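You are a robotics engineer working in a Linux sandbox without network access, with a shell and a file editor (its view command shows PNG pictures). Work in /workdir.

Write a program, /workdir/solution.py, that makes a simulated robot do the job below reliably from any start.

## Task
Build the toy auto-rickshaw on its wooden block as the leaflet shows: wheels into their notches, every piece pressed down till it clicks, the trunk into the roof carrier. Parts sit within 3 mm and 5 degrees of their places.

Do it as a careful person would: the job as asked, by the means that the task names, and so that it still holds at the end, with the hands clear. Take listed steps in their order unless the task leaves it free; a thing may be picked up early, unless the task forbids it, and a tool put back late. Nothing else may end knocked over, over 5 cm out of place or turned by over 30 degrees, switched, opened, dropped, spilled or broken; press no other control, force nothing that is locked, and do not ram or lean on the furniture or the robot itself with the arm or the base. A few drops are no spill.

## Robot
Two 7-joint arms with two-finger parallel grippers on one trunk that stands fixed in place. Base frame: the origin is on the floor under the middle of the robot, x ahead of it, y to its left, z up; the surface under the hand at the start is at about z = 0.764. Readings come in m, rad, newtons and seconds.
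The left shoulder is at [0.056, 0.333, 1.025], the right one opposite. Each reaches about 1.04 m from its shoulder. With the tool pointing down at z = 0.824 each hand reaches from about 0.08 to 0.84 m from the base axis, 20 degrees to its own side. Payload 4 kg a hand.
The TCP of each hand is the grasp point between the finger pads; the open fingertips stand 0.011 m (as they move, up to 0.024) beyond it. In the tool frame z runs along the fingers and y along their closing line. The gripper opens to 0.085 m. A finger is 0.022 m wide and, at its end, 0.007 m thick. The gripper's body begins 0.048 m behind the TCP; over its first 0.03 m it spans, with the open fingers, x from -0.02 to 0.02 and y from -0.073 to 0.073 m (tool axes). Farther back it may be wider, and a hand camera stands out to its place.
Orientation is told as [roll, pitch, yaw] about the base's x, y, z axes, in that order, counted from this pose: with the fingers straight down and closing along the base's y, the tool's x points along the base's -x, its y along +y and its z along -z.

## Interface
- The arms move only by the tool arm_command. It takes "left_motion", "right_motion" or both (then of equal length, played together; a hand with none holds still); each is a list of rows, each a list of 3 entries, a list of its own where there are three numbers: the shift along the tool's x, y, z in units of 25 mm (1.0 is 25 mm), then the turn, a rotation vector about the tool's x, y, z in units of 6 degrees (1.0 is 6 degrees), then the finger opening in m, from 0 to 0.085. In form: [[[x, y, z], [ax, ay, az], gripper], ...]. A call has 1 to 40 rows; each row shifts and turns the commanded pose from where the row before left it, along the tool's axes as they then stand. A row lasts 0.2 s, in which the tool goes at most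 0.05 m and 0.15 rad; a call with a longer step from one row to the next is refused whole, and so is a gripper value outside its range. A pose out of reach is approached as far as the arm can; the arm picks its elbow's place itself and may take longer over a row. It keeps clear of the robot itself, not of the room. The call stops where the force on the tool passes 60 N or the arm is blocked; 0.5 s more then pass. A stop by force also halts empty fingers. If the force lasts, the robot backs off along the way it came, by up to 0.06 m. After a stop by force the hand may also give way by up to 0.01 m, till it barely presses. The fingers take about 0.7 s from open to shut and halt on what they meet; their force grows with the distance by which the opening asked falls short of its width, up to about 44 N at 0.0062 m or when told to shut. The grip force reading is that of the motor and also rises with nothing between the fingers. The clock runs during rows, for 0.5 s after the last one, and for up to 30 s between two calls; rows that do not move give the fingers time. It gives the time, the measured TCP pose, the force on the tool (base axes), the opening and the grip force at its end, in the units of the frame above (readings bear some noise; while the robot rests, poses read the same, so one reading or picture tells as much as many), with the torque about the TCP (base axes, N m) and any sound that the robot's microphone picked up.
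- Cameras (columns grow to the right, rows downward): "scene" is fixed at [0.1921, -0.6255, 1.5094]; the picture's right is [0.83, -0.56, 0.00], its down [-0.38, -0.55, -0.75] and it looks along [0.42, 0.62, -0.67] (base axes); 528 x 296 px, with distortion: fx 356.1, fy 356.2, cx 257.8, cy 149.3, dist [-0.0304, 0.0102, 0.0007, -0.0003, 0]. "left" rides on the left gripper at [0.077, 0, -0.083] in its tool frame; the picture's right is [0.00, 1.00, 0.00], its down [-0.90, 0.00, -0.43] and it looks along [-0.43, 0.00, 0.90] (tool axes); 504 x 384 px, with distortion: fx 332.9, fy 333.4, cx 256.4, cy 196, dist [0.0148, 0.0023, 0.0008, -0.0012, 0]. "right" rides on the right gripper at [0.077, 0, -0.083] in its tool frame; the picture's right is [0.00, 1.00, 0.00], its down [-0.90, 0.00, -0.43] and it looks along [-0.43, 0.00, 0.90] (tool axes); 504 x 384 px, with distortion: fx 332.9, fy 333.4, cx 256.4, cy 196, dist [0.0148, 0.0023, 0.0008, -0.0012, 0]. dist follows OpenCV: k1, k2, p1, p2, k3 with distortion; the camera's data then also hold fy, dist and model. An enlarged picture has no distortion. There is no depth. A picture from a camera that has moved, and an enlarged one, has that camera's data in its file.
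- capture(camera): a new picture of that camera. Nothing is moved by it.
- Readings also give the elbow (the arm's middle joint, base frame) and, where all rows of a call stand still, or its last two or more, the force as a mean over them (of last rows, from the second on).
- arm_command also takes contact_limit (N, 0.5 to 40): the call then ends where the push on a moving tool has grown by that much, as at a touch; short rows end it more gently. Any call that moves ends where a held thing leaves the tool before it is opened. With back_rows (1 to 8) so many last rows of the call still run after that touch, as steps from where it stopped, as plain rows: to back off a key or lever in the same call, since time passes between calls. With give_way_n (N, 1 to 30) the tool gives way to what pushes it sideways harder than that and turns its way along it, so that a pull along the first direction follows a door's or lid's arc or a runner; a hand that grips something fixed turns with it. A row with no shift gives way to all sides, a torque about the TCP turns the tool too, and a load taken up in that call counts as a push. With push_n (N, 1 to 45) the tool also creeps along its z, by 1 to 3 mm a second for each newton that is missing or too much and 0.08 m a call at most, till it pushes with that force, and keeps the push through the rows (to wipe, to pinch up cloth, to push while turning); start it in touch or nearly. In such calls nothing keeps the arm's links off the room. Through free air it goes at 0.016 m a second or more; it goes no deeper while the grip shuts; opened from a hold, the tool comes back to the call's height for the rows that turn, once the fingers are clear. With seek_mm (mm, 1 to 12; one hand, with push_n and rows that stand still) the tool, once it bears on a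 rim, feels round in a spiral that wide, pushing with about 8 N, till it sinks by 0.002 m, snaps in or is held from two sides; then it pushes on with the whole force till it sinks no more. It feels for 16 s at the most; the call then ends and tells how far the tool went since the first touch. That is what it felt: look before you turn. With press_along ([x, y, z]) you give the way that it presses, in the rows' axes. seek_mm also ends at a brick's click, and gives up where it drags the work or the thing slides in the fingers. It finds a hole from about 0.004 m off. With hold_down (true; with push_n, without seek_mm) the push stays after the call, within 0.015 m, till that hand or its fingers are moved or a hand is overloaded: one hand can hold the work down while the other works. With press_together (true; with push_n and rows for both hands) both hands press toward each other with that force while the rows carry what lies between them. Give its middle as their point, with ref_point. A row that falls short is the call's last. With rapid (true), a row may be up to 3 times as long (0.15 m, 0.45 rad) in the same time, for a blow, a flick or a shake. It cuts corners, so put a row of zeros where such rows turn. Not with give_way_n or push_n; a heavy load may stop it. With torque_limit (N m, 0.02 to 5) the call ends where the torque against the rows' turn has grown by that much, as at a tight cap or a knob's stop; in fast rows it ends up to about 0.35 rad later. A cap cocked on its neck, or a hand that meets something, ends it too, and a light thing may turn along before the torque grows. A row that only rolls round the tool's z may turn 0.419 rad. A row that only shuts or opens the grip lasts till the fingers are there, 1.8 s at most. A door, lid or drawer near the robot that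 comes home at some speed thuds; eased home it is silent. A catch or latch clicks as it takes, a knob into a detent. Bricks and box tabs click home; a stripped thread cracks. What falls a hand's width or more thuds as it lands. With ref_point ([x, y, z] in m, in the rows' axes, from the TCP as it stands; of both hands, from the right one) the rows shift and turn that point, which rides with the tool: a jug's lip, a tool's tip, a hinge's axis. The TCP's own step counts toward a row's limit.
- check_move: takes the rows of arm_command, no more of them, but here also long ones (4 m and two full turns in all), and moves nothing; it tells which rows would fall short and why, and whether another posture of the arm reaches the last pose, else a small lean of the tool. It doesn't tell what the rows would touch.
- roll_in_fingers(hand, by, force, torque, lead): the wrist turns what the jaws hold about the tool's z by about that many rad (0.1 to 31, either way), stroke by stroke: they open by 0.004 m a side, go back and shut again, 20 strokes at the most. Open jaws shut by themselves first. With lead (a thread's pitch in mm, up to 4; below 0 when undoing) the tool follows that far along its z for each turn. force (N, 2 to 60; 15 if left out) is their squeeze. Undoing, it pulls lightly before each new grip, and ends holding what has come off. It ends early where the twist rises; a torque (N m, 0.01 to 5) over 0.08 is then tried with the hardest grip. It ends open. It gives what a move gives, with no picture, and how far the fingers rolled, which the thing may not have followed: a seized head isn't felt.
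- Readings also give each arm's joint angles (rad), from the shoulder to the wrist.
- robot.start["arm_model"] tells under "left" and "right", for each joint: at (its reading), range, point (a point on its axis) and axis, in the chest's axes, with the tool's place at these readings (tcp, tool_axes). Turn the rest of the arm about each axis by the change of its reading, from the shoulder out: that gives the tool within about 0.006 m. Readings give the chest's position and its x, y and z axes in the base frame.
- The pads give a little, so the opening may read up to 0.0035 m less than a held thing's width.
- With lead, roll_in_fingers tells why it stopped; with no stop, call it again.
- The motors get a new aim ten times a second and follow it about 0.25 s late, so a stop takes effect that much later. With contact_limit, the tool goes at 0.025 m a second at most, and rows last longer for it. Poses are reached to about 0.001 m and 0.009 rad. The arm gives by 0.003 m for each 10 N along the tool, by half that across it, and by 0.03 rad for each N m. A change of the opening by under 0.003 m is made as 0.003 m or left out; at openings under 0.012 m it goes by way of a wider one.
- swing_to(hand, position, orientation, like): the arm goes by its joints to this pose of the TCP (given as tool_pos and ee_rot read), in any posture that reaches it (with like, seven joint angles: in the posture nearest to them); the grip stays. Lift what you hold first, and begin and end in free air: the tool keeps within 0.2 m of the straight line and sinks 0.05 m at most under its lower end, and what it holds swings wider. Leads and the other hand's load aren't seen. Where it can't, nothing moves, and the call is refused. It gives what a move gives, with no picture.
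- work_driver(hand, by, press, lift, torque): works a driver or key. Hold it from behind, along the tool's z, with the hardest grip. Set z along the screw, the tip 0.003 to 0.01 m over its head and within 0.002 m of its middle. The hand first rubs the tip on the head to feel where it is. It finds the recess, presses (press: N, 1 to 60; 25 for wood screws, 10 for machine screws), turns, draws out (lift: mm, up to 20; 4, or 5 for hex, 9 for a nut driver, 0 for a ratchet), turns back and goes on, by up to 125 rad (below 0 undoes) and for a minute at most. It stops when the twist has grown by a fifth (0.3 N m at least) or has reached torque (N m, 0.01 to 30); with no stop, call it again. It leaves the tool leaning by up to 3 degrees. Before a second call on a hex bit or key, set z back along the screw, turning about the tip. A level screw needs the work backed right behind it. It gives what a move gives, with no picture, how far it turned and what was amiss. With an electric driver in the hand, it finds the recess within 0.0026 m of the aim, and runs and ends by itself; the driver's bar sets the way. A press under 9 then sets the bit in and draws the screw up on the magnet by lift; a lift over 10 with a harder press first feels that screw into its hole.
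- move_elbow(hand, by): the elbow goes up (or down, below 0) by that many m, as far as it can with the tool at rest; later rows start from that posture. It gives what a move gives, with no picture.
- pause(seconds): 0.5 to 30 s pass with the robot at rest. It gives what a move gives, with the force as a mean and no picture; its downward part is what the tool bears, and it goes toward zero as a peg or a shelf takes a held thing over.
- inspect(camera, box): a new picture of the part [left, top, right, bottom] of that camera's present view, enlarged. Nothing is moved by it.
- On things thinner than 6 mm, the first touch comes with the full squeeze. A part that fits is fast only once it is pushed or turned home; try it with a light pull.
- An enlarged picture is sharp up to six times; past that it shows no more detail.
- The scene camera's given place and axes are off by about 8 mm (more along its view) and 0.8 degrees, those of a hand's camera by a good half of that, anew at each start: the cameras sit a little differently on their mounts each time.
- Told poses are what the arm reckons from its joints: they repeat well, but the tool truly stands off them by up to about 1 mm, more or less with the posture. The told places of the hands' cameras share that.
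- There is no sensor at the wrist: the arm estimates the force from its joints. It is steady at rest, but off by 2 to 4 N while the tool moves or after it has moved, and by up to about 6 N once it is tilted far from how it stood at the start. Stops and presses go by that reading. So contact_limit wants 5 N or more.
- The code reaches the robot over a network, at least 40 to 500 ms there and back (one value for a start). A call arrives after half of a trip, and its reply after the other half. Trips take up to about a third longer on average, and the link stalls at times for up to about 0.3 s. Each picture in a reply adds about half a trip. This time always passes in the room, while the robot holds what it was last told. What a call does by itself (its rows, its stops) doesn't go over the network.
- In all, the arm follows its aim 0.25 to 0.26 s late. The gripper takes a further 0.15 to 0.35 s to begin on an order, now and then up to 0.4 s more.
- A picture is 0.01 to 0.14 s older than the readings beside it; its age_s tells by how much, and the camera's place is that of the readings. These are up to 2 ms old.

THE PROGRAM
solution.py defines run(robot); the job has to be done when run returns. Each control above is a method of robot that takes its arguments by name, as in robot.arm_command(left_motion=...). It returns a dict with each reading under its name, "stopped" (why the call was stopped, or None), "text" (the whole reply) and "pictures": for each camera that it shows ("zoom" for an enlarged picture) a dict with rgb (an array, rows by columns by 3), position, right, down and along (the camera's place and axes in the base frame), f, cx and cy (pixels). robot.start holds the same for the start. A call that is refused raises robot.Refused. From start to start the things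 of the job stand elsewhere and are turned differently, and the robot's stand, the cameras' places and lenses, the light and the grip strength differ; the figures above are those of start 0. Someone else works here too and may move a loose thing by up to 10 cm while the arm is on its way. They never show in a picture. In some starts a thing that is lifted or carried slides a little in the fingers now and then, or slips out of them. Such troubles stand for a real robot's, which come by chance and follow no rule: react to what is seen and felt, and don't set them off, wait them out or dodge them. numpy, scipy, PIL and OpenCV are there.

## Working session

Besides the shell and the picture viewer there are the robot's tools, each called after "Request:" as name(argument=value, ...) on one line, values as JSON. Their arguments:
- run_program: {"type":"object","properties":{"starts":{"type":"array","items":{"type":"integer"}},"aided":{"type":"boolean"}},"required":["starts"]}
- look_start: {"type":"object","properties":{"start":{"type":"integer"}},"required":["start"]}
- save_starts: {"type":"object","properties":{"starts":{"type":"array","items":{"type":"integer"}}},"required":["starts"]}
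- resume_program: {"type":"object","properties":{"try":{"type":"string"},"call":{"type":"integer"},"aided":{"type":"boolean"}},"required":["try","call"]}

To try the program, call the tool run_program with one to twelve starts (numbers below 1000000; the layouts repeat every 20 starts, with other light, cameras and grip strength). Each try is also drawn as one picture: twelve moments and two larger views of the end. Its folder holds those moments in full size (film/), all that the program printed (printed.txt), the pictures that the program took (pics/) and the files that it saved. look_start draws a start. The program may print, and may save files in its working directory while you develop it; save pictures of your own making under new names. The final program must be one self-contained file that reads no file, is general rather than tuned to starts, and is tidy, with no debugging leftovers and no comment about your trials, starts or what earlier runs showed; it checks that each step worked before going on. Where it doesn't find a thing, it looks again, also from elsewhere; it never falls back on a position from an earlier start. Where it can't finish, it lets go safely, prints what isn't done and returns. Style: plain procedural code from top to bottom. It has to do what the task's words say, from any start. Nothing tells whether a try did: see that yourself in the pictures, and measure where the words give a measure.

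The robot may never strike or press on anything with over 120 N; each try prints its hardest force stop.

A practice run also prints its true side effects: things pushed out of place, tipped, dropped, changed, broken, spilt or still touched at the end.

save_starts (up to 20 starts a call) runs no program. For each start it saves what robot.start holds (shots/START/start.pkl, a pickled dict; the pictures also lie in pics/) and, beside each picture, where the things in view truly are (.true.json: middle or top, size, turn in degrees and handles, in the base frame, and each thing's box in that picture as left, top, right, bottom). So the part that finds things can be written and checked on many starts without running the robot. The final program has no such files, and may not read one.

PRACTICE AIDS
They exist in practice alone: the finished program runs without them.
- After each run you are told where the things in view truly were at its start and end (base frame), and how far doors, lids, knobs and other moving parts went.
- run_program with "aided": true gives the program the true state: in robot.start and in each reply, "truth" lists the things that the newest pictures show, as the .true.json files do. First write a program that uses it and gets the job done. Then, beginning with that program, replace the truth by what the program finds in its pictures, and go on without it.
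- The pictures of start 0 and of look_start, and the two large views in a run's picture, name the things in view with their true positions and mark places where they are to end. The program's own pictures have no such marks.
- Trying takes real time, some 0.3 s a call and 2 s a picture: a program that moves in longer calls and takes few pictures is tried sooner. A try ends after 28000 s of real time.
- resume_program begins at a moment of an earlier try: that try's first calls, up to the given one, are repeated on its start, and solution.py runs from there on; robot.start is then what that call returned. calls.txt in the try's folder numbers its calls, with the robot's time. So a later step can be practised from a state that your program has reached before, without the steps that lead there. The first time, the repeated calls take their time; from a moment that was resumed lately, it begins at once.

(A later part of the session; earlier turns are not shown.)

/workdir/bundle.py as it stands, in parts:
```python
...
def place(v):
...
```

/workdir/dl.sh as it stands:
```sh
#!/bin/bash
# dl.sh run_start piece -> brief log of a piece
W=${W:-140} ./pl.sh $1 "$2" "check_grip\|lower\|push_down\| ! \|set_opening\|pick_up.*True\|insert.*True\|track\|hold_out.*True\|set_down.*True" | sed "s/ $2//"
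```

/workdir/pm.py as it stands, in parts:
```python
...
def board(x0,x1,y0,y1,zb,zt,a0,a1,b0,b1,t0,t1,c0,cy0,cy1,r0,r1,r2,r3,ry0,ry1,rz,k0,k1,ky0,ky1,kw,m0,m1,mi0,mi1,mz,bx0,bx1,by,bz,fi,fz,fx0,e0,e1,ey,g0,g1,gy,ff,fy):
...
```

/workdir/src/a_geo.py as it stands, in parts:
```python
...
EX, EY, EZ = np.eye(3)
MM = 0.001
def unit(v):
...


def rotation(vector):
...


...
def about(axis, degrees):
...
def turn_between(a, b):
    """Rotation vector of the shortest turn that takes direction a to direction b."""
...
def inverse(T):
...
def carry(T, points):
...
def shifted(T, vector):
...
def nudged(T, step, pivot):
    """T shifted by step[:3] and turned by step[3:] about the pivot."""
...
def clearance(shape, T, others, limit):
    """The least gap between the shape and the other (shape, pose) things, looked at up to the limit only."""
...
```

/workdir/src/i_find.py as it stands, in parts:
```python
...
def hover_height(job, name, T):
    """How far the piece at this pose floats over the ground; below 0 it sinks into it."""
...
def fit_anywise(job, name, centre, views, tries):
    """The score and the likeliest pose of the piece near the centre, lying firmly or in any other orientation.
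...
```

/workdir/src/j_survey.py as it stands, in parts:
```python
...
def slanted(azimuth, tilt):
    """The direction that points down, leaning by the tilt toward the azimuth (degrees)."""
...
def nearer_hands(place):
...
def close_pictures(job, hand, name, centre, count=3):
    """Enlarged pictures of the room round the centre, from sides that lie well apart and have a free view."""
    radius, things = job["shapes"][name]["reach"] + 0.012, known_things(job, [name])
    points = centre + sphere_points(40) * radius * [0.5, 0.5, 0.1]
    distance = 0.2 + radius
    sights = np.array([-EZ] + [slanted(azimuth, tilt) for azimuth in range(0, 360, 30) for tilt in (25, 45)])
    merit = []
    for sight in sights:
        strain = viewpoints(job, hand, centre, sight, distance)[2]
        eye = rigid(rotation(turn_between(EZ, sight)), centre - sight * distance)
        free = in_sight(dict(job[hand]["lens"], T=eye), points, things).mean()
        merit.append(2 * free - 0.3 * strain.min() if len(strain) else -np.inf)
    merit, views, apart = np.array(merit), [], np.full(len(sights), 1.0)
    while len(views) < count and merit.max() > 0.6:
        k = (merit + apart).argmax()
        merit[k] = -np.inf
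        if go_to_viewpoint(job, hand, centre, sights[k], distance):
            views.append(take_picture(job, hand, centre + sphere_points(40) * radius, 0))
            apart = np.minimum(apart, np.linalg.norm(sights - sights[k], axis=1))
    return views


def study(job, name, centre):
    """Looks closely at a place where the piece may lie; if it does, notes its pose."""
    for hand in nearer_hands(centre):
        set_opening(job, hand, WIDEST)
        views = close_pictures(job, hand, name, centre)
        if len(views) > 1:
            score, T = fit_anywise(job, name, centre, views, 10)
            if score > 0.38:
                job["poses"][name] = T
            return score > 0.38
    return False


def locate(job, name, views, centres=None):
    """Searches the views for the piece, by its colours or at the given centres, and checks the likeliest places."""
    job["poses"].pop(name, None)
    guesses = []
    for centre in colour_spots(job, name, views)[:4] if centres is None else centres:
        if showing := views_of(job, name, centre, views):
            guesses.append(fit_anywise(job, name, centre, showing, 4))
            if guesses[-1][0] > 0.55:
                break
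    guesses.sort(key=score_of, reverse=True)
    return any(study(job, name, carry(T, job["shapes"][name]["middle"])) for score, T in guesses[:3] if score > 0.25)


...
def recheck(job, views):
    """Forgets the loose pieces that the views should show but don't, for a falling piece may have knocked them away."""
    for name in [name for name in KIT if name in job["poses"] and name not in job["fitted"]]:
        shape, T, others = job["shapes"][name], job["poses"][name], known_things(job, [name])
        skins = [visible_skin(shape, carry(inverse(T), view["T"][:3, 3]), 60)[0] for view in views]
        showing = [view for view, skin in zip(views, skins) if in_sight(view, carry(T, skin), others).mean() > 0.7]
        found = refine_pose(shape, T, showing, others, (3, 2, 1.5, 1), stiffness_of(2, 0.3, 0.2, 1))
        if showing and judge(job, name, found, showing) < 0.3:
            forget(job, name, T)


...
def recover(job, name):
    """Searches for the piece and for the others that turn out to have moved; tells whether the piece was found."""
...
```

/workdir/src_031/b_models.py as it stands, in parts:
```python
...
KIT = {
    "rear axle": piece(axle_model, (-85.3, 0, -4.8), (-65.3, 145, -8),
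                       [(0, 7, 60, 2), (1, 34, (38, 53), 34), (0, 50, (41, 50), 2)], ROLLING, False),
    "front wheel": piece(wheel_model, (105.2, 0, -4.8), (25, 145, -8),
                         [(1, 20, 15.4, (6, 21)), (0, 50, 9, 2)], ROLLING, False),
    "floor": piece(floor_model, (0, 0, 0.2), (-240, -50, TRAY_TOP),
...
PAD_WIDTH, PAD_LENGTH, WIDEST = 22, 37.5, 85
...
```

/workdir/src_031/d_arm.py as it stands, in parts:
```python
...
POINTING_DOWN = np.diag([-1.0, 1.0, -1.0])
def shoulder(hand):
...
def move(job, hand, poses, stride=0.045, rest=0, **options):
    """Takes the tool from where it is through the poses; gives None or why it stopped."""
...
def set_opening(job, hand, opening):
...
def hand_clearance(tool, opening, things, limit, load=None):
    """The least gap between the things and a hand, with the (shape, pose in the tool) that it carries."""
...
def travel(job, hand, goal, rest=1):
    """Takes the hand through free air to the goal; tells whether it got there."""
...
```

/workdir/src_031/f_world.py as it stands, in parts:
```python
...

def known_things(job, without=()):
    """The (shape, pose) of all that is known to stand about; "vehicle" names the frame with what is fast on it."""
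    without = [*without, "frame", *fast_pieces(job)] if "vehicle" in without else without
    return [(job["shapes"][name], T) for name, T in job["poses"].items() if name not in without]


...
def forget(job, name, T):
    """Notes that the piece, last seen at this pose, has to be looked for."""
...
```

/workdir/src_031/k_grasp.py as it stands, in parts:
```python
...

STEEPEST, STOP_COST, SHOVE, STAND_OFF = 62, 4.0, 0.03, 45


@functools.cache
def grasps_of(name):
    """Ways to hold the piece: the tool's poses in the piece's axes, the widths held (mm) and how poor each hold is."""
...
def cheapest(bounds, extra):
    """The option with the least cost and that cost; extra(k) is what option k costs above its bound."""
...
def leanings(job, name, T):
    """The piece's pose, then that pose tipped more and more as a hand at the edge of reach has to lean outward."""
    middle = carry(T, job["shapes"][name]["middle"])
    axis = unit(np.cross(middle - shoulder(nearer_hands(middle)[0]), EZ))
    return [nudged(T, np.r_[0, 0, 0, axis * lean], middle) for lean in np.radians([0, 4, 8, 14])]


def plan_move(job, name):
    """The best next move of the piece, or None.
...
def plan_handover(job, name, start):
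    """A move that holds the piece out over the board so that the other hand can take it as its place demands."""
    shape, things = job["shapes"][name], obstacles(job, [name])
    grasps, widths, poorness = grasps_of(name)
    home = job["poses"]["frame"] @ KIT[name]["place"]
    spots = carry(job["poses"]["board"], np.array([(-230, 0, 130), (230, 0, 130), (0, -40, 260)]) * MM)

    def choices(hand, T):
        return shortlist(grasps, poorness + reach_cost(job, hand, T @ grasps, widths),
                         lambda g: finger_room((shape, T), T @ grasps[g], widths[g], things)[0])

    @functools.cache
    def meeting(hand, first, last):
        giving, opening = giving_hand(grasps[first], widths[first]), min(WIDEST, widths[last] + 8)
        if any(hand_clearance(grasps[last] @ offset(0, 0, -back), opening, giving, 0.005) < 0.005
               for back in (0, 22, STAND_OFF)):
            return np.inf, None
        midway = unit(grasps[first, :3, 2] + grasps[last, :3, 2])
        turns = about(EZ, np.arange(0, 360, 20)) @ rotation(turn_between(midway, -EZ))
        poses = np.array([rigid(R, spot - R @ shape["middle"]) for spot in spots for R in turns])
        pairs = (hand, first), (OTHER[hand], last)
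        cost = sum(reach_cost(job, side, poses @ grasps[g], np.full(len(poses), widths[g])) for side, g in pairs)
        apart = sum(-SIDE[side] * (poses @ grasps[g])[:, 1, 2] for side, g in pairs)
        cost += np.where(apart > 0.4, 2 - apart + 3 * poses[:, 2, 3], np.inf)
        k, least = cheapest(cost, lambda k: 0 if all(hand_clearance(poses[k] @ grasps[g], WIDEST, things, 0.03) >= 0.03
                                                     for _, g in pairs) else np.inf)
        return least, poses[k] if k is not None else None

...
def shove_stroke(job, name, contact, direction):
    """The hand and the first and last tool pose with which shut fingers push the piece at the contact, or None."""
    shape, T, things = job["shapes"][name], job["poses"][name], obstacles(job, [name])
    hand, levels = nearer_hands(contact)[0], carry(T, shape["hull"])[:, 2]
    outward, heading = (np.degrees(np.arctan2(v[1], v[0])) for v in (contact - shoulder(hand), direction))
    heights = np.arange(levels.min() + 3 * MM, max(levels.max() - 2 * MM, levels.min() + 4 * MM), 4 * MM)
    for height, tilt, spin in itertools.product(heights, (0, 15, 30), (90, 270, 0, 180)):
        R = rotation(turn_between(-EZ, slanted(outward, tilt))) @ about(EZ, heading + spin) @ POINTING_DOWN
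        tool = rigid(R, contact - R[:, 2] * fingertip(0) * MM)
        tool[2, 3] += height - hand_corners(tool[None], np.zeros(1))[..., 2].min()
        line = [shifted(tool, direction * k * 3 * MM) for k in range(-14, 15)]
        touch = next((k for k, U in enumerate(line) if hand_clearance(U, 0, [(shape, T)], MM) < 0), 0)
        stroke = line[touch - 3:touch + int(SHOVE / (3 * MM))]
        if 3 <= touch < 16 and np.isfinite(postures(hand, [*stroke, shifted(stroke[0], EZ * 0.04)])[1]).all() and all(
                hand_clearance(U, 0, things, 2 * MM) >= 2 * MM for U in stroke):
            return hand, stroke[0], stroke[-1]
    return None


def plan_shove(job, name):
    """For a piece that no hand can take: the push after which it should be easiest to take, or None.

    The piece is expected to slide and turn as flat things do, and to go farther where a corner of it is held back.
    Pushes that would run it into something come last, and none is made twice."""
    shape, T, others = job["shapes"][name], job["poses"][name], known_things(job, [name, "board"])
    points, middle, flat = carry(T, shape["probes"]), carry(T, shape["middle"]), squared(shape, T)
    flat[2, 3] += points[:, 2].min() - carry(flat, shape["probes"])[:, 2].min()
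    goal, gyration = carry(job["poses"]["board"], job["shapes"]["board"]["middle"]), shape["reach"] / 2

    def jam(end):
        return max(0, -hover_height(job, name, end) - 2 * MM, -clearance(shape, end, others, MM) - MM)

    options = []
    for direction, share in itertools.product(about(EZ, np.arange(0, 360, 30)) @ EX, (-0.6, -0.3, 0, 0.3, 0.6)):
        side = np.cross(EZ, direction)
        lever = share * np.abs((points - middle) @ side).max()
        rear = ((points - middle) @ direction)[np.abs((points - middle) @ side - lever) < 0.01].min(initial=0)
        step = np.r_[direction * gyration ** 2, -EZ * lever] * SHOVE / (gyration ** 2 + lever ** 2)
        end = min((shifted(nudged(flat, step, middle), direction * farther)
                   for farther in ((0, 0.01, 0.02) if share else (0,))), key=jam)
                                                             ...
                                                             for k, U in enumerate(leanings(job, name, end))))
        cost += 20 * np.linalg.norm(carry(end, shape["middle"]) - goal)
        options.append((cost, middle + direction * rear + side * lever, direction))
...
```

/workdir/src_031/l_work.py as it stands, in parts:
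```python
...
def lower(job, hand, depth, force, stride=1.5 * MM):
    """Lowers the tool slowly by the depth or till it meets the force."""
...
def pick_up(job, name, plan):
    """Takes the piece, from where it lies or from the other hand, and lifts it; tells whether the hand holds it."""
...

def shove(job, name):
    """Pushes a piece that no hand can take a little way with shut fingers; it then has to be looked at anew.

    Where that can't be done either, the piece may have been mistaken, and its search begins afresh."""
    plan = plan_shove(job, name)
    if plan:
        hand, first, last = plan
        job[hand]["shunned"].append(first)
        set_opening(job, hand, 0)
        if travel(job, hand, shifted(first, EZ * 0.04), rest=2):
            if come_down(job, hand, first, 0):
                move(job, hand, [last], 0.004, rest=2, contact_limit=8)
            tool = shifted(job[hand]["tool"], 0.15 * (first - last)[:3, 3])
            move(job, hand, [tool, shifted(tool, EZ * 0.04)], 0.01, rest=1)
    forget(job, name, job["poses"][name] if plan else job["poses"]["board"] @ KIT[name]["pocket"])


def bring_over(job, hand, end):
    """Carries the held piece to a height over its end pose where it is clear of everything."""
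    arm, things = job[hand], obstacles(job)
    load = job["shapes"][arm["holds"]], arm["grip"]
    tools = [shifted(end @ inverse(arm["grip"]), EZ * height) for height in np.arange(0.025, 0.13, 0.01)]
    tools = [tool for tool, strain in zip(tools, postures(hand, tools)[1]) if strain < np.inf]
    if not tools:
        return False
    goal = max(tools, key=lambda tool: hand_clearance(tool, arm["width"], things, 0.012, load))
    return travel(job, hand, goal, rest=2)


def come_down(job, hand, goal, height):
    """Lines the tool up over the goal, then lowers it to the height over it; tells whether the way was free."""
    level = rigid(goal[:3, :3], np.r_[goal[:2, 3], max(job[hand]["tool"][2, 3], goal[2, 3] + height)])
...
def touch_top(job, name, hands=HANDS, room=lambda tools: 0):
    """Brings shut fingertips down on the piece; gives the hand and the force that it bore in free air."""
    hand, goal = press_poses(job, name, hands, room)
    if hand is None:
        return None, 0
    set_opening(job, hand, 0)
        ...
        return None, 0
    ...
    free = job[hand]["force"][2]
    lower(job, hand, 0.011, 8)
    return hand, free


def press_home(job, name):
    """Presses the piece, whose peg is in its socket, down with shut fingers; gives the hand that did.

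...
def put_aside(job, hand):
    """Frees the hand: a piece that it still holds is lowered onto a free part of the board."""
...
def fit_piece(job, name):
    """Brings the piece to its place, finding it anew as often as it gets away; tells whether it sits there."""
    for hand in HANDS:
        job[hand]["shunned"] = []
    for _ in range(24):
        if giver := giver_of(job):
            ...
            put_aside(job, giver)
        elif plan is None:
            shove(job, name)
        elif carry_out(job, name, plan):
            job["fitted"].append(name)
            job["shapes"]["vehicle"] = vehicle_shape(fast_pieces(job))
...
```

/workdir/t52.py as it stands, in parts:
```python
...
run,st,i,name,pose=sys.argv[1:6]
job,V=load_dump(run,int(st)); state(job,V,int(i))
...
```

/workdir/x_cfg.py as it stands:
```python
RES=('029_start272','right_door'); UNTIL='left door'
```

```bash
cd /workdir && export OMP_NUM_THREADS=1 && grep -n '"chrome"' src/b_models.py | cut -c1-140; ./pl.sh 031_start310 mudguard | cut -c1-200 | head -70
```

```text
25:    return tyre(-45.5) + tyre(45.5) + [turned(1, [(-45, 3.5), (45, 3.5)], "chrome", sides=12)], []
29:    return tyre(0) + [turned(1, [(-17, 3.5), (17, 3.5)], "chrome", sides=12)], []
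48:    return [turned(0, [(-11.1, 5.9), (-4.1, 10.8), (8.2, 10.8)], "chrome", (0, 0, 13.9)),
50:            box(14, 14, (0, 6), "grey", 0.6), peg(10, 10, "chrome")], []
 410 PLAN mudguard <-141.5 147.3 -24.3|0.2 -0.1 -140.3> l w36 come48 go48 tilt 0>0 tip(-1 0 18) 1s
 415 track v83 0.89 (-0.3 0 0.2|-0.3 0.4 0.3)
 428 DROP mudguard <59.2 -6.7 76.1|-0.2 0.1 0.4>
 430 insert mudguard -> False
 460 study mudguard v87.. False 0.368 None
 460 locate mudguard -> False
 505 locate mudguard -> False
 571 study mudguard v105.. True 0.551 <14.8 -25.5 27.6|88.1 0 23.7>
 571 PLAN mudguard <14.8 -25.5 27.6|88.1 0 23.7> r w35 come47 go47 tilt 45>45 tip(27 0 18) STOP <-269.7 146.4 -16.1|-170.0 -90.0 0> 7s
 585 track v108 0.47 (-0.3 0.2 -0.4|0.1 -0.1 -0.1)
 598 check_grip v111 v112 0.68 (-1.1 -0.8 -0.6|-0.1 0.2 0.5) | r109 0.00(0 0 0) l110 0.83(-0.1 0.7 0.2)
 609 PLAN mudguard <-270.6 147.0 -16.1|-170.0 -90.0 0> r w36 come48 go48 tilt 60>30 tip(4 0 25) 0s
 616 track v113 0.92 (-0.1 0.7 -0.3|1.3 0.1 0.1)
 628 ! heard: thud
 628 DROP mudguard <-131.6 68.9 104.6|36.8 -17.8 79.1>
 629 insert mudguard -> False
 659 study mudguard v117.. False 0.113 None
 674 study mudguard v120.. True 0.693 <-227.3 138.7 -6.6|90.9 0.7 48.6>
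 674 PLAN mudguard <-227.3 138.7 -6.6|90.9 0.7 48.6> l w35 come47 go0 tilt 1>45 tip(27 6 18) HANDOVER <-226.2 -32.4 126.0|46.0 10.5 114
 711 track v123 0.35 (-0.4 -0.1 -0.4|-0.2 -0.4 0.1)
 722 hold_out mudguard -> True
 723 check_grip v126 v127 0.45 (0.5 -1.7 0.6|-0.4 0.2 0.8) | l124 0.51(1.9 0.8 0) r125 0.88(-1.1 -0.7 2.1)
 723 PLAN mudguard <-228.2 -32.3 125.0|46.1 10.1 115.1> r w36 come48 go48 tilt 45>15 tip(2 0 20) 0s
 731 track v128 0.63 (1.1 1.2 -0.9|-0.1 -0.1 -0.1)
 740 pick_up mudguard -> False
 745 check_grip v131 v132 0.44 (0.1 -0.4 0.1|-0.1 -0.1 0) | l129 0.48(0.2 0 0) r130 0.88(-1.1 -0.8 2.5)
 745 PLAN mudguard <-228.0 -32.2 124.9|46.0 10.0 115.0> r w36 come48 go48 tilt 45>15 tip(4 0 14) 0s
 752 track v133 0.67 (1.7 1.5 -1.3|0 -0.7 -0.5)
 762 pick_up mudguard -> False
 765 check_grip v136 v137 0.45 (-0.1 0.1 0|0.1 -0.2 0) | l134 0.49(0 0 0) r135 0.89(-1.1 -0.7 2.6)
 765 PLAN mudguard <-227.9 -32.3 124.9|46.1 9.9 114.8> r w36 come48 go48 tilt 45>15 tip(4 0 14) 0s
 773 track v138 0.63 (1.0 1.2 -0.9|-0.1 0.3 0)
 783 pick_up mudguard -> False
 788 check_grip v141 v142 0.44 (0.2 -0.3 0|0.1 -0.1 -0.1) | l139 0.48(0.1 0 0) r140 0.89(-1.2 -0.8 2.5)
 788 PLAN mudguard <-227.9 -32.0 124.7|46.1 9.8 114.7> r w36 come48 go48 tilt 53>45 tip(6 0 16) 0s
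 794 track v143 0.53 (0.2 1.1 -1.0|0.2 -1.2 -1.4)
 803 pick_up mudguard -> False
 807 check_grip v146 v147 0.43 (0.1 0 -0.1|0 -0.2 0) | l144 0.48(-0.1 0 0) r145 0.88(-1.3 -0.8 2.6)
 807 PLAN mudguard <-227.9 -32.0 124.6|46.1 9.7 114.5> r w36 come48 go48 tilt 53>45 tip(6 0 16) 0s
 814 track v148 0.67 (0.4 1.5 -1.4|0.1 0.1 0.1)
 823 pick_up mudguard -> False
 828 check_grip v151 v152 0.45 (-0.2 -0.2 -0.1|0.2 0 0.3) | l149 0.46(-0.2 -0.3 0) r150 0.88(-1.2 -0.7 2.6)
 828 PLAN mudguard <-228.0 -32.1 124.7|46.1 9.6 114.8> r w36 come48 go48 tilt 45>15 tip(4 0 14) 0s
 834 track v153 0.69 (1.4 1.4 -1.0|-0.2 -0.3 -0.4)
 844 pick_up mudguard -> False
 847 check_grip v156 v157 0.45 (-0.1 0 0.1|0 -0.1 0) | l154 0.47(0.1 0.1 0) r155 0.89(-1.1 -0.6 2.6)
 847 PLAN mudguard <-227.7 -32.0 124.8|46.1 9.5 114.7> r w36 come48 go48 tilt 45>15 tip(-1 0 33) 0s
 853 track v158 0.70 (1.3 1.6 -1.1|-0.1 0.2 -0.3)
 875 check_grip v161 v162 0.57 (0.5 -0.1 -1.0|0.1 -0.6 0.2) | r159 0.54(-1.5 -0.1 0) l160 0.82(-0.1 -0.1 0.1)
 879 check_grip v165 v166 0.54 (0.3 0 0.1|0.1 -0.5 0) | r163 0.31(-0.5 0.1 0) l164 0.35(0.4 -0.2 0.5)
 885 move {10} at [-2.7 1.3 12.8] F [-0.5 -0.5 3.3] w36.0 
 891 check_grip v169 v170 0.62 (4.0 -0.1 1.3|-0.1 -7.1 0) | r167 0.43(2.3 0.7 0) l168 0.57(0 -0.1 0.2)
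 895 move {8} at [-0.8 1.1 17.9] F [0.5 1.3 4.7] w36.0 
 895 insert mudguard -> False
 902 move {6} at [-360.5 -60.0 -25.1] F [0.1 0.5 2.4] w36.0 
 936 study mudguard v174.. True 0.74 <-295.2 -43.1 -7.1|90.0 -0.5 -0.1>
 936 PLAN mudguard <-295.2 -43.1 -7.1|90.0 -0.5 -0.1> l w35 come47 go47 tilt 45>45 tip(27 0 18) STOP <-183.3 3.9 -16.1|70.0 -90.0 0> 1s
 950 track v177 0.68 (-0.9 0.5 0.1|-0.1 -0.6 -0.7)
 963 check_grip v180 v181 0.66 (0.4 -0.1 -0.9|0.2 -0.6 0.4) | l178 0.67(-0.1 -0.7 0) r179 0.86(-1.0 -0.2 1.9)
 970 move {5} at [-249.3 6.1 -15.9] F [-0.4 -0.6 0.3] w36.0 
 974 PLAN mudguard <-182.9 5.6 -16.1|69.8 -90.0 0> r w36 come48 go48 tilt 60>30 tip(7 0 19) 0s
 988 track v182 0.88 (-0.1 0.4 -0.1|0.2 0.5 0.1)
1002 check_grip v185 v186 0.68 (0.5 0 -0.8|0 -1.2 0.1) | r183 0.30(-1.1 -0.1 0) l184 0.83(0.1 -0.3 0.1)
1006 check_grip v189 v190 0.66 (-0.1 0 0|0.1 0.1 -0.1) | r187 0.30(0.1 0.1 0) l188 0.83(0 -0.3 0.1)
1014 check_grip v193 v194 0.67 (-0.5 -0.2 -0.2|-0.1 0.1 0.2) | r191 0.27(-0.3 -0.3 0) l192 0.83(0.1 -0.1 0.2)
1020 inspect_piece v197 v198 0.68 (0.6 -0.1 1.5|0 0.4 0) | r195 0.54(-0.8 0.1 0) l196 0.84(0.4 -0.4 0.5)
1032 move {8} at [67.2 0.7 37.3] F [-0.7 0.6 2.5] w0.0 
1040 ! heard: snap
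1046 press_home mudguard -> right
1046 PLAN driver seat <-295.0 64.9 -24.9|0 0 0> l w34 come42 go46 tilt 0>0 tip(-0 0 12) 1s
```

```bash
cd /workdir && awk '{print}' runs/031_start310/calls.txt | grep -n " 7[23][0-9]\.\| 74[0-2]\." | cut -c1-260 | head -20; cat src/d_arm.py | sed -n 95,220p
```

```text
294:294 722.3 s arm_command
295:295 723.4 s arm_command
296:296 723.6 s inspect
297:297 723.9 s inspect
298:298 724.2 s inspect
299:299 725.3 s inspect
300:300 731.1 s arm_command
301:301 731.3 s inspect
302:302 735.2 s arm_command
303:303 737.2 s arm_command
304:304 738.5 s arm_command
305:305 740.4 s arm_command
        if reply["stopped"]:
            return reply["stopped"]
    return None


def set_opening(job, hand, opening):
    if job[hand]["opening"] != opening:
        job[hand]["opening"] = opening
        move(job, hand, [], rest=1)


def still_held(arm):
    return max(0.8, arm["held_width"] - 4.5) < arm["width"] < arm["held_width"] + 3


def hand_clearance(tool, opening, things, limit, load=None):
    """The least gap between the things and a hand, with the (shape, pose in the tool) that it carries."""
    gap = min(clearance(shape, tool, things, limit) for shape in hand_shapes(opening))
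    return gap if load is None else min(gap, clearance(load[0], tool @ load[1], things, limit))


def joint_path(hand, start, joints, goal):
    """Tool poses, a row apart, on the way that the joints take from a posture to that of the goal."""
    end = postures(hand, goal)[0][0]
    fine = [tool_at(hand, joints + (end - joints) * s) for s in np.linspace(0, 1, 41)]
    first, last = inverse(fine[0]) @ start, inverse(fine[-1]) @ goal
    steps = [max(np.linalg.norm(B[:3, 3] - A[:3, 3]) / 0.043, np.radians(angle_between(A, B)) / 0.135)
             for A, B in zip(fine, fine[1:])]
    progress = np.r_[0, np.cumsum(steps)]
    path = []
    for s in np.interp(np.linspace(0, progress[-1], int(progress[-1]) + 2)[1:], progress, np.linspace(0, 1, 41)):
        turn = (1 - s) * rotation_vector(first[:3, :3]) + s * rotation_vector(last[:3, :3])
        blend = rigid(rotation(turn), (1 - s) * first[:3, 3] + s * last[:3, 3])
        path.append(tool_at(hand, joints + (end - joints) * s) @ blend)
    return path[:-1] + [goal]


def raised(hand, tool, height):
    """The tool lifted to the height and drawn in toward the shoulder as far as reach demands."""
    inward = unit((shoulder(hand) - tool[:3, 3]) * [1, 1, 0])
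    options = [shifted(tool, EZ * max(0, height - tool[2, 3]) + inward * d) for d in np.arange(0, 0.21, 0.02)]
    usable = np.flatnonzero(postures(hand, options)[1] < np.inf)
    return options[usable[0]] if len(usable) else tool


def between(A, B, stride):
    """Poses from A (left out) to B on a straight line."""
    count = max(1, int(np.ceil(np.linalg.norm(B[:3, 3] - A[:3, 3]) / stride)))
    turn = rotation_vector(B[:3, :3] @ A[:3, :3].T)
    return [rigid(rotation(turn * s) @ A[:3, :3], A[:3, 3] + s * (B[:3, 3] - A[:3, 3]))
            for s in np.arange(1, count + 1) / count]


def foot_of_climb(job, hand, tool, gap_at):
    """Where the tool best begins to rise: where it is or, if the way up is tight, a little higher and aside."""
    enough = min(0.006, gap_at(tool, 0.01) - MM)

    def room(foot):
        way = between(tool, foot, 0.008) + between(foot, raised(hand, foot, job["table"] + 0.25), 0.015)
        return min(enough, *(gap_at(T, 0.01) for T in way)) - MM * (foot is not tool)

    if room(tool) == enough:
        return tool
    aside = [shifted(tool, EZ * 0.02 + way * 0.025) for way in about(EZ, np.arange(0, 360, 45)) @ EX]
    return max([tool] + [T for T, strain in zip(aside, postures(hand, aside)[1]) if strain < np.inf], key=room)


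def find_path(job, hand, goal):
    """The lowest way to the goal that keeps hand and load well clear of everything, or None."""
    arm, things = job[hand], obstacles(job) + hand_things(job, OTHER[hand])
    load = (job["shapes"][arm["holds"]], arm["grip"]) if arm["holds"] else None
    start = arm["tool"]
    unseen = [(things[0][0], shifted(things[0][1], EZ * 0.04))]

    def gap_at(tool, limit, more=()):
        return hand_clearance(tool, max(arm["opening"], arm["width"]), [*things, *more], limit, load)

    least = min(gap_at(start, 0.01), gap_at(goal, 0.01)) - MM
    first, last = start, goal
    for height in np.r_[0, job["table"] + np.arange(0.12, 0.45, 0.04)]:
        top, over = raised(hand, first, height), raised(hand, last, height)
        joints = arm["joints"] + np.subtract(*postures(hand, [top, start])[0])
        sweep = joint_path(hand, top, joints, over)
        away = [min(distance_between(T, start), distance_between(T, goal)) for T in sweep]
        if (all(gap_at(T, 0.03, unseen * bool(d > 0.02)) > min(0.025, least + 0.3 * d) for T, d in zip(sweep, away))
                and all(gap_at(T, 0.01) > min(least, 0.5 * MM)
                        for T in between(first, top, 0.015) + between(over, last, 0.015))):
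            path = [start, first, top, *sweep, last, goal]
            return [B for A, B in zip(path, path[1:]) if np.linalg.norm(B - A) > 1e-9]
        if height == 0:
            first, last = (foot_of_climb(job, hand, tool, gap_at) for tool in (start, goal))
    return None


def travel(job, hand, goal, rest=1):
    """Takes the hand through free air to the goal; tells whether it got there."""
    other = OTHER[hand]
    if not job[other]["stays"]:
        park(job, other)
    job[hand]["stays"] = False
    for _ in range(3):
        path = find_path(job, hand, goal)
        if path is None and np.linalg.norm(job[other]["tool"][:3, 3] - lookout(job, other)) < 0.15:
            park(job, other, 0.2)
            path = find_path(job, hand, goal)
        if path is None:
            return False
        move(job, hand, path, rest=rest)
        if job[hand]["holds"] and not still_held(job[hand]):
            return False
        if distance_between(job[hand]["tool"], goal) < 0.005 and angle_between(job[hand]["tool"], goal) < 2:
            return True
    return False


def lookout(job, hand):
    return np.array([0.34, 0.43 * SIDE[hand], job["table"] + 0.31])


def park(job, hand, farther=0):
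    """Puts the hand up at its own side, out of the other's way, where its camera has the vehicle in view."""
    target = job["poses"]["frame"][:3, 3] + EZ * 0.05 if "frame" in job["poses"] else np.array([0.55, 0, 0.85])
    sight = target - lookout(job, hand) - EY * SIDE[hand] * farther
    tools, _, strain = viewpoints(job, hand, target, sight, np.linalg.norm(sight))
    path = find_path(job, hand, tools[strain.argmin()]) if len(tools) else None
    job[hand]["stays"] = path is not None and move(job, hand, path, rest=1) is None
```

```bash
cd /workdir && export OMP_NUM_THREADS=1 && python - <<'EOF'
def sub(p,a,b):
    s=open(p).read(); assert s.count(a)==1,(p,a,s.count(a)); open(p,'w').write(s.replace(a,b))
p='src/j_survey.py'; s=open(p).read()
sub(p,s[s.index('def study('):s.index('def locate(')],'''def study(job, name, centre):
    """Looks closely at a place where the piece may lie, and once more if it lies off that place.

    Tells whether the piece is there, and notes its pose."""
    score = 0
    for _ in range(2):
        takes = (close_pictures(job, hand, name, centre) for hand in nearer_hands(centre))
        views = next((views for views in takes if len(views) > 1), None)
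        if views is None:
            break
        score, T = fit_anywise(job, name, centre, views, 10)
        aim, centre = centre, carry(T, job["shapes"][name]["middle"])
        if score < 0.3 or np.linalg.norm(centre - aim) < 0.015:
            break
    if score > 0.38:
        job["poses"][name] = T
    return score > 0.38


''')
sub(p,'''have a free view."""
    radius, things''','''have a free view."""
    set_opening(job, hand, WIDEST)
    radius, things''')

p='src/l_work.py'
sub(p,'''    """Brings shut fingertips down on the piece; gives the hand and the force that it bore in free air."""
''','''    """Brings shut fingertips down on the piece; gives the hand and the force that it bore in free air.

    No hand is given where the fingertips meet something above the piece's top."""
''')
sub(p,'''    lower(job, hand, 0.011, 8)
    return hand, free
''','''    lower(job, hand, 0.011, 8)
    if job[hand]["tool"][2, 3] > goal[2, 3] + 0.004:
        move(job, hand, [shifted(job[hand]["tool"], EZ * 0.03)], 0.01, rest=2)
        return None, 0
    return hand, free
''')

p='src/k_grasp.py'
sub(p,'''    """The piece's pose, then that pose tipped more and more as a hand at the edge of reach has to lean outward."""
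    middle = carry(T, job["shapes"][name]["middle"])
    axis = unit(np.cross(middle - shoulder(nearer_hands(middle)[0]), EZ))
    return [nudged(T, np.r_[0, 0, 0, axis * lean], middle) for lean in np.radians([0, 4, 8, 14])]
''','''    """The piece's pose, then that pose tipped about its top as a hand at the edge of reach has to lean outward."""
    points = carry(T, job["shapes"][name]["probes"])
    top = points[points[:, 2] > points[:, 2].max() - 0.02].mean(0)
    axis = unit(np.cross(top - shoulder(nearer_hands(top)[0]), EZ))
    return [nudged(T, np.r_[0, 0, 0, axis * lean], top) for lean in np.radians([0, 4, 8, 14])]
''')
sub(p,'''    spots = carry(job["poses"]["board"], np.array([(-230, 0, 130), (230, 0, 130), (0, -40, 260)]) * MM)
''','''    spots = carry(job["poses"]["board"], np.array(MEETING_SPOTS) * MM)
''')
sub(p,'''STEEPEST, STOP_COST, SHOVE, STAND_OFF = 62, 4.0, 0.03, 45
''','''STEEPEST, STOP_COST, SHOVE, STAND_OFF = 62, 4.0, 0.03, 45
MEETING_SPOTS = [(x, 50, z) for x in (-230, 230) for z in (70, 130)] + [(0, 130, 110), (0, 130, 170), (0, 20, 260)]
''')
sub(p,'2 - apart + 3 * poses[:, 2, 3]','2 - apart + 10 * (poses[:, 2, 3] - job["table"])')
sub(p,'''    Pushes that would run it into something come last, and none is made twice."""''','''    Pushes that would run it into something or toward the table's edge come last, and none is made twice."""''')
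sub(p,'''    goal, gyration = carry(job["poses"]["board"], job["shapes"]["board"]["middle"]), shape["reach"] / 2

    def jam(end):
        return max(0, -hover_height(job, name, end) - 2 * MM, -clearance(shape, end, others, MM) - MM)
''','''    board, gyration = job["shapes"]["board"], shape["reach"] / 2

    def on_board(end):
        return carry(inverse(job["poses"]["board"]) @ end, shape["middle"])

    def jam(end):
        return max(0, -hover_height(job, name, end) - 2 * MM, -clearance(shape, end, others, MM) - MM,
                   board["bounds"][0, 1] + 0.03 - on_board(end)[1])
''')
sub(p,'np.linalg.norm(carry(end, shape["middle"]) - goal)','np.linalg.norm(on_board(end) - board["middle"])')
sub(p,'''    for height, tilt, spin in itertools.product(heights, (0, 15, 30), (90, 270, 0, 180)):
        R = rotation(turn_between(-EZ, slanted(outward, tilt))) @ about(EZ, heading + spin) @ POINTING_DOWN
''','''    leans = [slanted(outward, tilt) for tilt in (0, 15, 30)] + [slanted(heading + aside, 35) for aside in (0, 60, -60)]
    for lean, height, spin in itertools.product(leans, heights, (90, 270, 0, 180)):
        R = rotation(turn_between(-EZ, lean)) @ about(EZ, heading + spin) @ POINTING_DOWN
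''')
EOF
cat t51.py t52.py t46.py; ./dl.sh 031_start310 headlamp | cut -c1-150 | head -12; sed -n 108,135p src/b_models.py
```

```text
# t51.py RUN START picid "piece" "<pose>" : plan offline
from t42 import *
run,st,i,name,pose=sys.argv[1:6]
job,V=load_dump(run,int(st)); state(job,V,int(i))
for h in HANDS: job[h]['holds']=None
job['poses'][name]=board_pose(job,pose)
t=time.time(); p=plan_move(job,name); print('plan',p and (p['hand'],p['kind'],p['width']),'%.0fs'%(time.time()-t))
t=time.time(); p=plan_shove(job,name); print('shove',p and (p[0],fmt(job,p[1]@offset(0,0,fingertip(0))),fmt(job,p[2]@offset(0,0,fingertip(0)))),'%.0fs'%(time.time()-t))
from t42 import *
import h as H
run,st,i,name,pose=sys.argv[1:6]
job,V=load_dump(run,int(st)); state(job,V,int(i))
for h in HANDS: job[h]['holds']=None
job['poses'][name]=board_pose(job,pose); B=inverse(job['poses']['board'])
_s=H.shove_stroke
def ss(job,name,contact,direction):
    t=time.time(); r=_s(job,name,contact,direction); d=B[:3,:3]@direction
    print('dir %.0f'%np.degrees(np.arctan2(d[1],d[0])),carry(B,contact)*1000,r and fmt(job,r[1]@offset(0,0,fingertip(0))),'%.1fs'%(time.time()-t)); return None
H.shove_stroke=ss
_sorted=sorted
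def srt(o,key=None):
    r=_sorted(o,key=key)
    if key is score_of: print(np.round([x[0] for x in r],1))
    return r
H.sorted=srt
H.plan_shove(job,name)
# replay handover plans
from t42 import *
for run,st in (('027',237),('027',229),('026',229),('026',227)):
    job,V=load_dump(run,st); want=None; n=0
    for l in open(f'runs/{run}_start{st}/log.txt'):
        if 'HANDOVER' in l: want=re.search(r'PLAN (.*?) <',l)[1]
        m=re.match(r' *(\d+) +track v(\d+)',l)
        if m and want and n<1:
            n+=1; state(job,V,int(m[2])); job['left']['holds']=job['right']['holds']=None
            t=time.time(); p=plan_move(job,want)
            print(st,want,p and (p['kind'],p['hand'],fmt(job,p['end']),np.round(p['grasp'][:3,3]*1000)),'%.0fs'%(time.time()-t))
            if p and p['kind']=='handover':
                a=job[p['hand']]; a.update(holds=want,tool=p['end']@p['grasp'],width=p['width'],grip=inverse(p['grasp'])); job['poses'][want]=p['end']
                q=plan_move(job,want); print('   then',q and (q['kind'],q['hand'],np.round(q['grasp'][:3,3]*1000)))
            want=None
1322 PLAN <-184.8 64.6 -25.0|0 0 0> r w22 come34 go34 tilt 0>0 tip(2 0 3) 1s
1338 DROP <-105.6 35.6 139.4|1.2 -3.2 12.6>
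1340 insert -> False
1375 study v243.. False 0.0176 None
1391 study v246.. True 0.705 <-242.1 90.6 -0.8|169.1 -2.1 162.1>
1391 PLAN <-242.1 90.6 -0.8|169.1 -2.1 162.1> NONE
1391 SHOVE None
1439 study v252.. False 0.144 None
1500 study v255.. False 0.245 None
1518 study v258.. True 0.707 <-242.2 90.5 -1.1|169.0 -2.1 162.0>
1518 PLAN <-242.2 90.5 -1.1|169.0 -2.1 162.0> NONE
1518 SHOVE None
BOARD_TOP, TRAY_TOP, TABLE_TOP = -33, -25, -41


def board_model():
    fittings = [((-410, -155), (-109.5, 196.5), TRAY_TOP), ((160, 400), (-109.5, 196.5), TRAY_TOP),
                ((105, 160), (97, 153), TRAY_TOP), ((-88, -81.5), (88, 201), -28), ((-49, -42.5), (88, 201), -28),
                ((2.5, 9.5), (124.5, 168), -28), ((41, 48), (124.5, 168), -28), ((7.5, 43), (127.5, 136.5), -20.7),
                ((7.5, 43), (154, 165), -20.7), ((-57.7, 62.2), 87.5, -17), ((-125.4, -114.5), 69, -17),
                ((-135.6, -125.5), 59, -11), *pair(lambda s: ((-50, 62.2), (s * 36.3, s * 43.8), -11)),
                *pair(lambda s: ((56, 62.2), (s * 21, s * 36.3), -11))]
    return [box((-424, 415), (-119, 210), (TABLE_TOP, BOARD_TOP), "wood"),
            *[box(x, y, (BOARD_TOP, top), "walnut") for x, y, top in fittings]], []


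def leaflet_model():
    """The sheet as if it lay flat, its lower edge along x."""
    cells = [mouth((x, y, 0), 101.6, 88.4) for x in (-152.4, -50.8, 50.8, 152.4) for y in (51.2, 139.6, 228)]
    return [box(423, (-1, 299), (-4, 0), "paper")], [rim for cell in cells for rim in cell]


HALF_TURN = [np.eye(4), rigid(about(EZ, 180))]
ROLLING = [rigid(about(EZ, flip) @ about(EY, spin)) for flip in (0, 180) for spin in range(0, 360, 15)]


def piece(model, place, pocket, pinches, twins=(np.eye(4),), clicks=True, caught=5.2):
    """place and pocket: where the origin goes and where the board keeps it. twins: turns that leave it the same.

    A pinch is (closing axis, x range, y range, z range): a box whose two faces across that axis the pads may hold.
```

```bash
cd /workdir && export OMP_NUM_THREADS=1 && python - <<'EOF'
def sub(p,a,b):
    s=open(p).read(); assert s.count(a)==1,(p,a,s.count(a)); open(p,'w').write(s.replace(a,b))
p='src/k_grasp.py'
sub(p,'''MEETING_SPOTS = [(x, 50, z) for x in (-230, 230) for z in (70, 130)] + [(0, 130, 110), (0, 130, 170), (0, 20, 260)]
''','''MEETING_SPOTS = (-230, 30, 70), (230, 30, 70), (-230, 0, 130), (230, 0, 130), (0, 130, 90), (0, 130, 160), (0, 0, 260)
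''')
sub(p,'''        k, least = cheapest(cost, lambda k: 0 if all(hand_clearance(poses[k] @ grasps[g], WIDEST, things, 0.03) >= 0.03
                                                     for _, g in pairs) else np.inf)
''','''        k, least = cheapest(cost, lambda k: 0 if roomy(poses[k], first) and roomy(poses[k], last) else np.inf)
''')
sub(p,'''    @functools.cache
    def meeting(''','''    def roomy(T, g):
        return hand_clearance(T @ grasps[g], WIDEST, things, 0.03, (shape, inverse(grasps[g]))) >= 0.03

    @functools.cache
    def meeting(''')
EOF
sed -i "s/for run,st in ((.*/for run,st in [('031',s) for s in (300,304,310,311,317,302,303,307)]+[('029',272),('027',237),('027',229)]:/; s/if m and want and n<1/if m and want and n<2/" t46.py
(python t46.py > o0.txt 2>&1 & python t51.py 031 310 246 headlamp "<-242.1 90.6 -0.8|169.1 -2.1 162.1>"; python t51.py 031 300 451 "left door" "<-355.1 169.7 -23.4|17.6 0.0 -179.8>"; wait); cat o0.txt; grep -h "PLAN right door\|SHOVE" runs/031_start304/log.txt | cut -c1-200 | head -12
```

```text
plan None 19s
shove None 249s
plan ('left', 'place', np.float64(5.0)) 2s
shove ('left', '<-354.3 128.1 -19.6|180.0 0.0 -29.9>', '<-336.4 159.3 -19.6|180.0 0.0 -29.9>') 5s
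300 passenger seat None 133s
300 passenger seat ('handover', 'left', '<-15.4 127.1 71.5|0.0 45.0 10.5>', array([-31.,   0.,  45.])) 35s
   then ('place', 'right', array([-18.,   0.,  59.]))
304 windscreen ('handover', 'right', '<11.6 133.7 79.3|-28.2 41.4 158.8>', array([-23., -42.,  20.])) 9s
   then ('place', 'left', array([ 0., -4., 54.]))
304 windscreen ('handover', 'right', '<9.9 124.2 78.5|0.0 -45.0 -30.3>', array([23., 42., 20.])) 7s
   then ('place', 'left', array([ 0., -4., 54.]))
310 mudguard ('handover', 'left', '<-7.5 98.3 86.0|46.0 10.5 94.5>', array([27., 29., 18.])) 188s
   then ('place', 'right', array([-4.,  0., 43.]))
317 windscreen ('handover', 'right', '<9.9 135.9 148.5|0.0 45.0 -149.4>', array([-22.,  36.,  20.])) 5s
   then ('place', 'left', array([ 0., -4., 54.]))
302 windscreen ('handover', 'right', '<11.3 132.1 78.5|0.0 -45.0 10.5>', array([ 22., -40.,  20.])) 4s
   then ('place', 'left', array([ 0.,  0., 52.]))
302 right door ('handover', 'left', '<204.0 29.9 44.0|45.0 -0.0 90.3>', array([42., 10., 40.])) 2s
   then ('place', 'right', array([-0.,  0., 81.]))
307 front wheel ('handover', 'right', '<0.0 130.0 90.0|-45.0 0.0 89.9>', array([  0., -14.,  -5.])) 3s
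   then ('place', 'left', array([-0.,  0., 33.]))
272 right door ('handover', 'left', '<-26.0 129.9 64.0|-45.0 0.0 -89.9>', array([-42., -12.,  40.])) 4s
   then ('place', 'right', array([-0.,  0., 81.]))
272 right door ('handover', 'left', '<-25.6 125.4 64.0|40.9 -20.7 122.3>', array([35., 15., 40.])) 8s
   then ('place', 'right', array([-7.,  0., 81.]))
237 left door ('place', 'left', '<-7.7 48.3 9.3|0.0 0.0 0.0>', array([-3.,  0., 84.])) 2s
229 left door ('handover', 'left', '<-25.6 134.5 64.0|-40.9 -20.7 -122.1>', array([ 35., -15.,  40.])) 3s
   then ('place', 'right', array([-7.,  0., 81.]))
1615  PLAN right door <-352.5 134.6 -24.1|0.6 -0.0 -0.4> l w5 come17 go17 tilt 1>0 tip(-0 0 57) lean0 0s
1686  PLAN right door <-5.8 -108.2 -28.9|-98.4 0.4 -164.7> NONE
1686  SHOVE [right <22.8 -81.3 -1.2|174.0 13.8 -91.2> <22.5 -117.3 -1.2|174.0 13.8 -91.2>]
1734  PLAN right door <-5.4 -124.6 -30.9|98.8 -2.0 11.2> NONE
1734  SHOVE [right <58.6 -136.3 -12.0|180.0 0.0 149.5> <40.4 -167.3 -12.0|180.0 0.0 149.5>]
1777  PLAN right door <-20.6 -131.2 -35.5|-93.3 0.4 -172.4> NONE
1777  SHOVE [right <-74.5 -171.9 -12.4|168.1 -9.2 -179.6> <-38.5 -172.3 -12.4|168.1 -9.2 -179.6>]
2110  PLAN right door <-349.8 174.2 -19.1|-0.4 3.6 179.4> l w5 come17 go17 tilt 4>0 tip(-14 0 77) lean0 0s
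2144  PLAN right door <-349.8 174.7 -18.5|-0.5 2.4 179.4> l w5 come17 go17 tilt 2>0 tip(-0 0 77) lean0 0s
2175  PLAN right door <-353.6 174.1 -20.1|0.1 1.8 -0.6> l w5 come17 go17 tilt 2>0 tip(-21 0 77) lean0 0s
2209  PLAN right door <-352.2 174.0 -16.8|0.1 -1.3 179.2> l w5 come17 go17 tilt 1>0 tip(28 0 76) lean0 0s
2242  PLAN right door <-349.2 174.0 -22.0|-0.1 2.4 179.4> l w5 come17 go17 tilt 12>15 tip(-37 0 79) lean4 2s
```

```bash
cd /workdir && export OMP_NUM_THREADS=1 && python - <<'EOF'
def sub(p,a,b):
    s=open(p).read(); assert s.count(a)==1,(p,a,s.count(a)); open(p,'w').write(s.replace(a,b))
p='src/k_grasp.py'
sub(p,'''    leans = [slanted(outward, tilt) for tilt in (0, 15, 30)] + [slanted(heading + aside, 35) for aside in (0, 60, -60)]
    for lean, height, spin in itertools.product(leans, heights, (90, 270, 0, 180)):
''','''    leans = -EZ, slanted(outward, 15), slanted(outward, 30), slanted(heading + 180, 25)
    for height, lean, spin in itertools.product(heights, leans, (90, 270, 0, 180)):
''')
p='src/l_work.py'; s=open(p).read()
sub(p,s[s.index('def shove('):s.index('def bring_over(')],'''def shove(job, name):
    """Pushes a piece a little way with shut fingers, after which it has to be looked at anew; tells whether it could."""
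    plan = plan_shove(job, name)
    if plan is None:
        return False
    hand, first, last = plan
    job[hand]["shunned"].append(first)
    set_opening(job, hand, 0)
    if travel(job, hand, shifted(first, EZ * 0.04), rest=2):
        if come_down(job, hand, first, 0):
            move(job, hand, [last], 0.004, rest=2, contact_limit=8)
        tool = shifted(job[hand]["tool"], 0.15 * (first - last)[:3, 3])
        move(job, hand, [tool, shifted(tool, EZ * 0.04)], 0.01, rest=1)
    forget(job, name, job["poses"][name])
    return True


def make_room(job, name):
    """Puts a loose piece aside that lies close to this one; tells whether it could."""
    shape, T = job["shapes"][name], job["poses"][name]
    for other in [other for other in loose_pieces(job) if other != name]:
        near = clearance(shape, T, [(job["shapes"][other], job["poses"][other])], 0.015) < 0.015
        if near and (plan := plan_move(job, other)):
            if pick_up(job, other, plan):
                put_aside(job, plan["hand"])
            forget(job, name, T)
            return recover(job, other)
    return False


''')
sub(p,'''        elif plan is None:
            shove(job, name)
''','''        elif plan is None:
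            if not shove(job, name) and not make_room(job, name):
                forget(job, name, job["poses"]["board"] @ KIT[name]["pocket"])
''')
sub(p,'''    """Brings the piece to its place, finding it anew as often as it gets away; tells whether it sits there."""
''','''    """Brings the piece to its place, finding it anew as often as it gets away; tells whether it sits there.

    A piece that no hand can take or push may have been mistaken, so its search then begins afresh."""
''')
sub('src/f_world.py','''def known_things(''','''def loose_pieces(job):
    return [name for name in KIT if name in job["poses"] and name not in job["fitted"]]


def known_things(''')
sub('src/j_survey.py','[name for name in KIT if name in job["poses"] and name not in job["fitted"]]','loose_pieces(job)')
EOF
grep -h "study right door" runs/031_start304/log.txt | cut -c1-200 | head -5
(python t51.py 031 304 350 "right door" "<-5.8 -108.2 -28.9|-98.4 0.4 -164.7>" >o0.txt 2>&1 & python t51.py 031 304 350 "right door" "<-5.4 -124.6 -30.9|98.8 -2.0 11.2>"; wait); cat o0.txt; cat res.sh x_res.py x_tr.py; grep -n "== headlamp" runs/031_start310/log.txt; grep -n " 139[01]\.[0-9] s" runs/031_start310/calls.txt
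```

```text
 561   study right door v129.. True 0.79 <-352.5 134.6 -24.1|0.6 -0.0 -0.4>
1667   study right door v333.. False 0.157 None
1686    study right door v336.. True 0.627 <-5.8 -108.2 -28.9|-98.4 0.4 -164.7>
1734   study right door v342.. True 0.579 <-5.4 -124.6 -30.9|98.8 -2.0 11.2>
1777   study right door v348.. True 0.691 <-20.6 -131.2 -35.5|-93.3 0.4 -172.4>
plan None 1s
shove ('right', '<46.0 -205.1 -35.1|155.0 -0.0 29.5>', '<28.3 -173.8 -35.1|155.0 -0.0 29.5>') 1s
plan None 1s
shove ('right', '<19.3 -202.1 -35.4|155.0 0.0 -0.5>', '<19.6 -166.1 -35.4|155.0 0.0 -0.5>') 0s
#!/bin/bash
# usage: res.sh run_start piece until [extra.py] -> builds a resume program, prints the call number
echo "RES=('$1','${2// /_}'); UNTIL='$3'" > x_cfg.py; ./build.sh x_dev.py x_cfg.py x_res.py $4; grep "== $2" runs/$1/log.txt
def run(robot):
    job=pickle.load(open('/workdir/runs/%s/ck_%s.pkl'%RES,'rb')); base=pickle.load(open('/workdir/runs/%s/base.pkl'%RES[0],'rb'))
    job.update(robot=robot,survey=[],shapes={name: shape_of(entry["model"]) for name, entry in KIT.items()})
    job["shapes"].update(frame=shape_of(frame_model), board=shape_of(board_model, 4.0), leaflet=shape_of(leaflet_model, 6.0),vehicle=vehicle_shape(fast_pieces(job)))
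    for h in HANDS: job[h]['evidence']=base[h].astype(np.float32)
    _job[0]=job
    try:
        if 'before' in globals(): before(job)
        for name in itertools.chain(*STEPS):
            if not fit_piece(job,name) or name==UNTIL: break
    except Exception: log('CRASH'); traceback.print_exc(file=_log); _log.flush()
    log('END fitted',len(job['fitted'])); dump(job)
CAP=9000
def before(job):
    take_reading(job,job['robot'].start)
    for h in HANDS: job[h].update(opening=WIDEST if job[h]['width']>80 else job[h]['width'],stays=False,holds=None)
    forget(job,'right door',job['poses']['board']@offset(-20,80,-40))
186:1322 == headlamp call 596 rss 319 frame [540 -94.2 804]
625:625 1391.2 s arm_command
626:626 1391.4 s inspect
```

```bash
cd /workdir && export OMP_NUM_THREADS=1 && sed -i "s/forget(job,'right door',.*/forget(job,'headlamp',job['poses']['board']@offset(-242,90,-10))/" x_tr.py && ./res.sh 031_start310 headlamp handlebar x_tr.py && python -c "import ast;ast.parse(open('solution.py').read())" && awk 'length>120' src/*.py; sed -n 620,626p runs/031_start310/calls.txt
```

```text
1322 == headlamp call 596 rss 319 frame [540 -94.2 804]
    """For each turn of the shape, its best pose at the centre's height and within reach pixels, and that pose's merit."""
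    """Pushes a piece a little way with shut fingers, after which it has to be looked at anew; tells whether it could."""
620 1375.6 s inspect
621 1382.9 s arm_command
622 1383.1 s inspect
623 1387.6 s arm_command
624 1387.8 s inspect
625 1391.2 s arm_command
626 1391.4 s inspect
```

```bash
cd /workdir && sed -i 's/"""For each turn of the shape, its best pose at the centre.s height and within reach pixels, and that pose.s merit."""/"""For each turn of the shape, its best pose at the centre'"'"'s height and within reach pixels, and its merit."""/' src/g_scan.py && sed -i 's/"""Pushes a piece a little way with shut fingers, after which it has to be looked at anew; tells whether it could."""/"""Pushes a piece a little way with shut fingers, so that it has to be looked at anew; tells whether it could."""/' src/l_work.py && awk 'length>120' src/*.py; ./res.sh 031_start310 headlamp handlebar x_tr.py
```

```text
1322 == headlamp call 596 rss 319 frame [540 -94.2 804]
```

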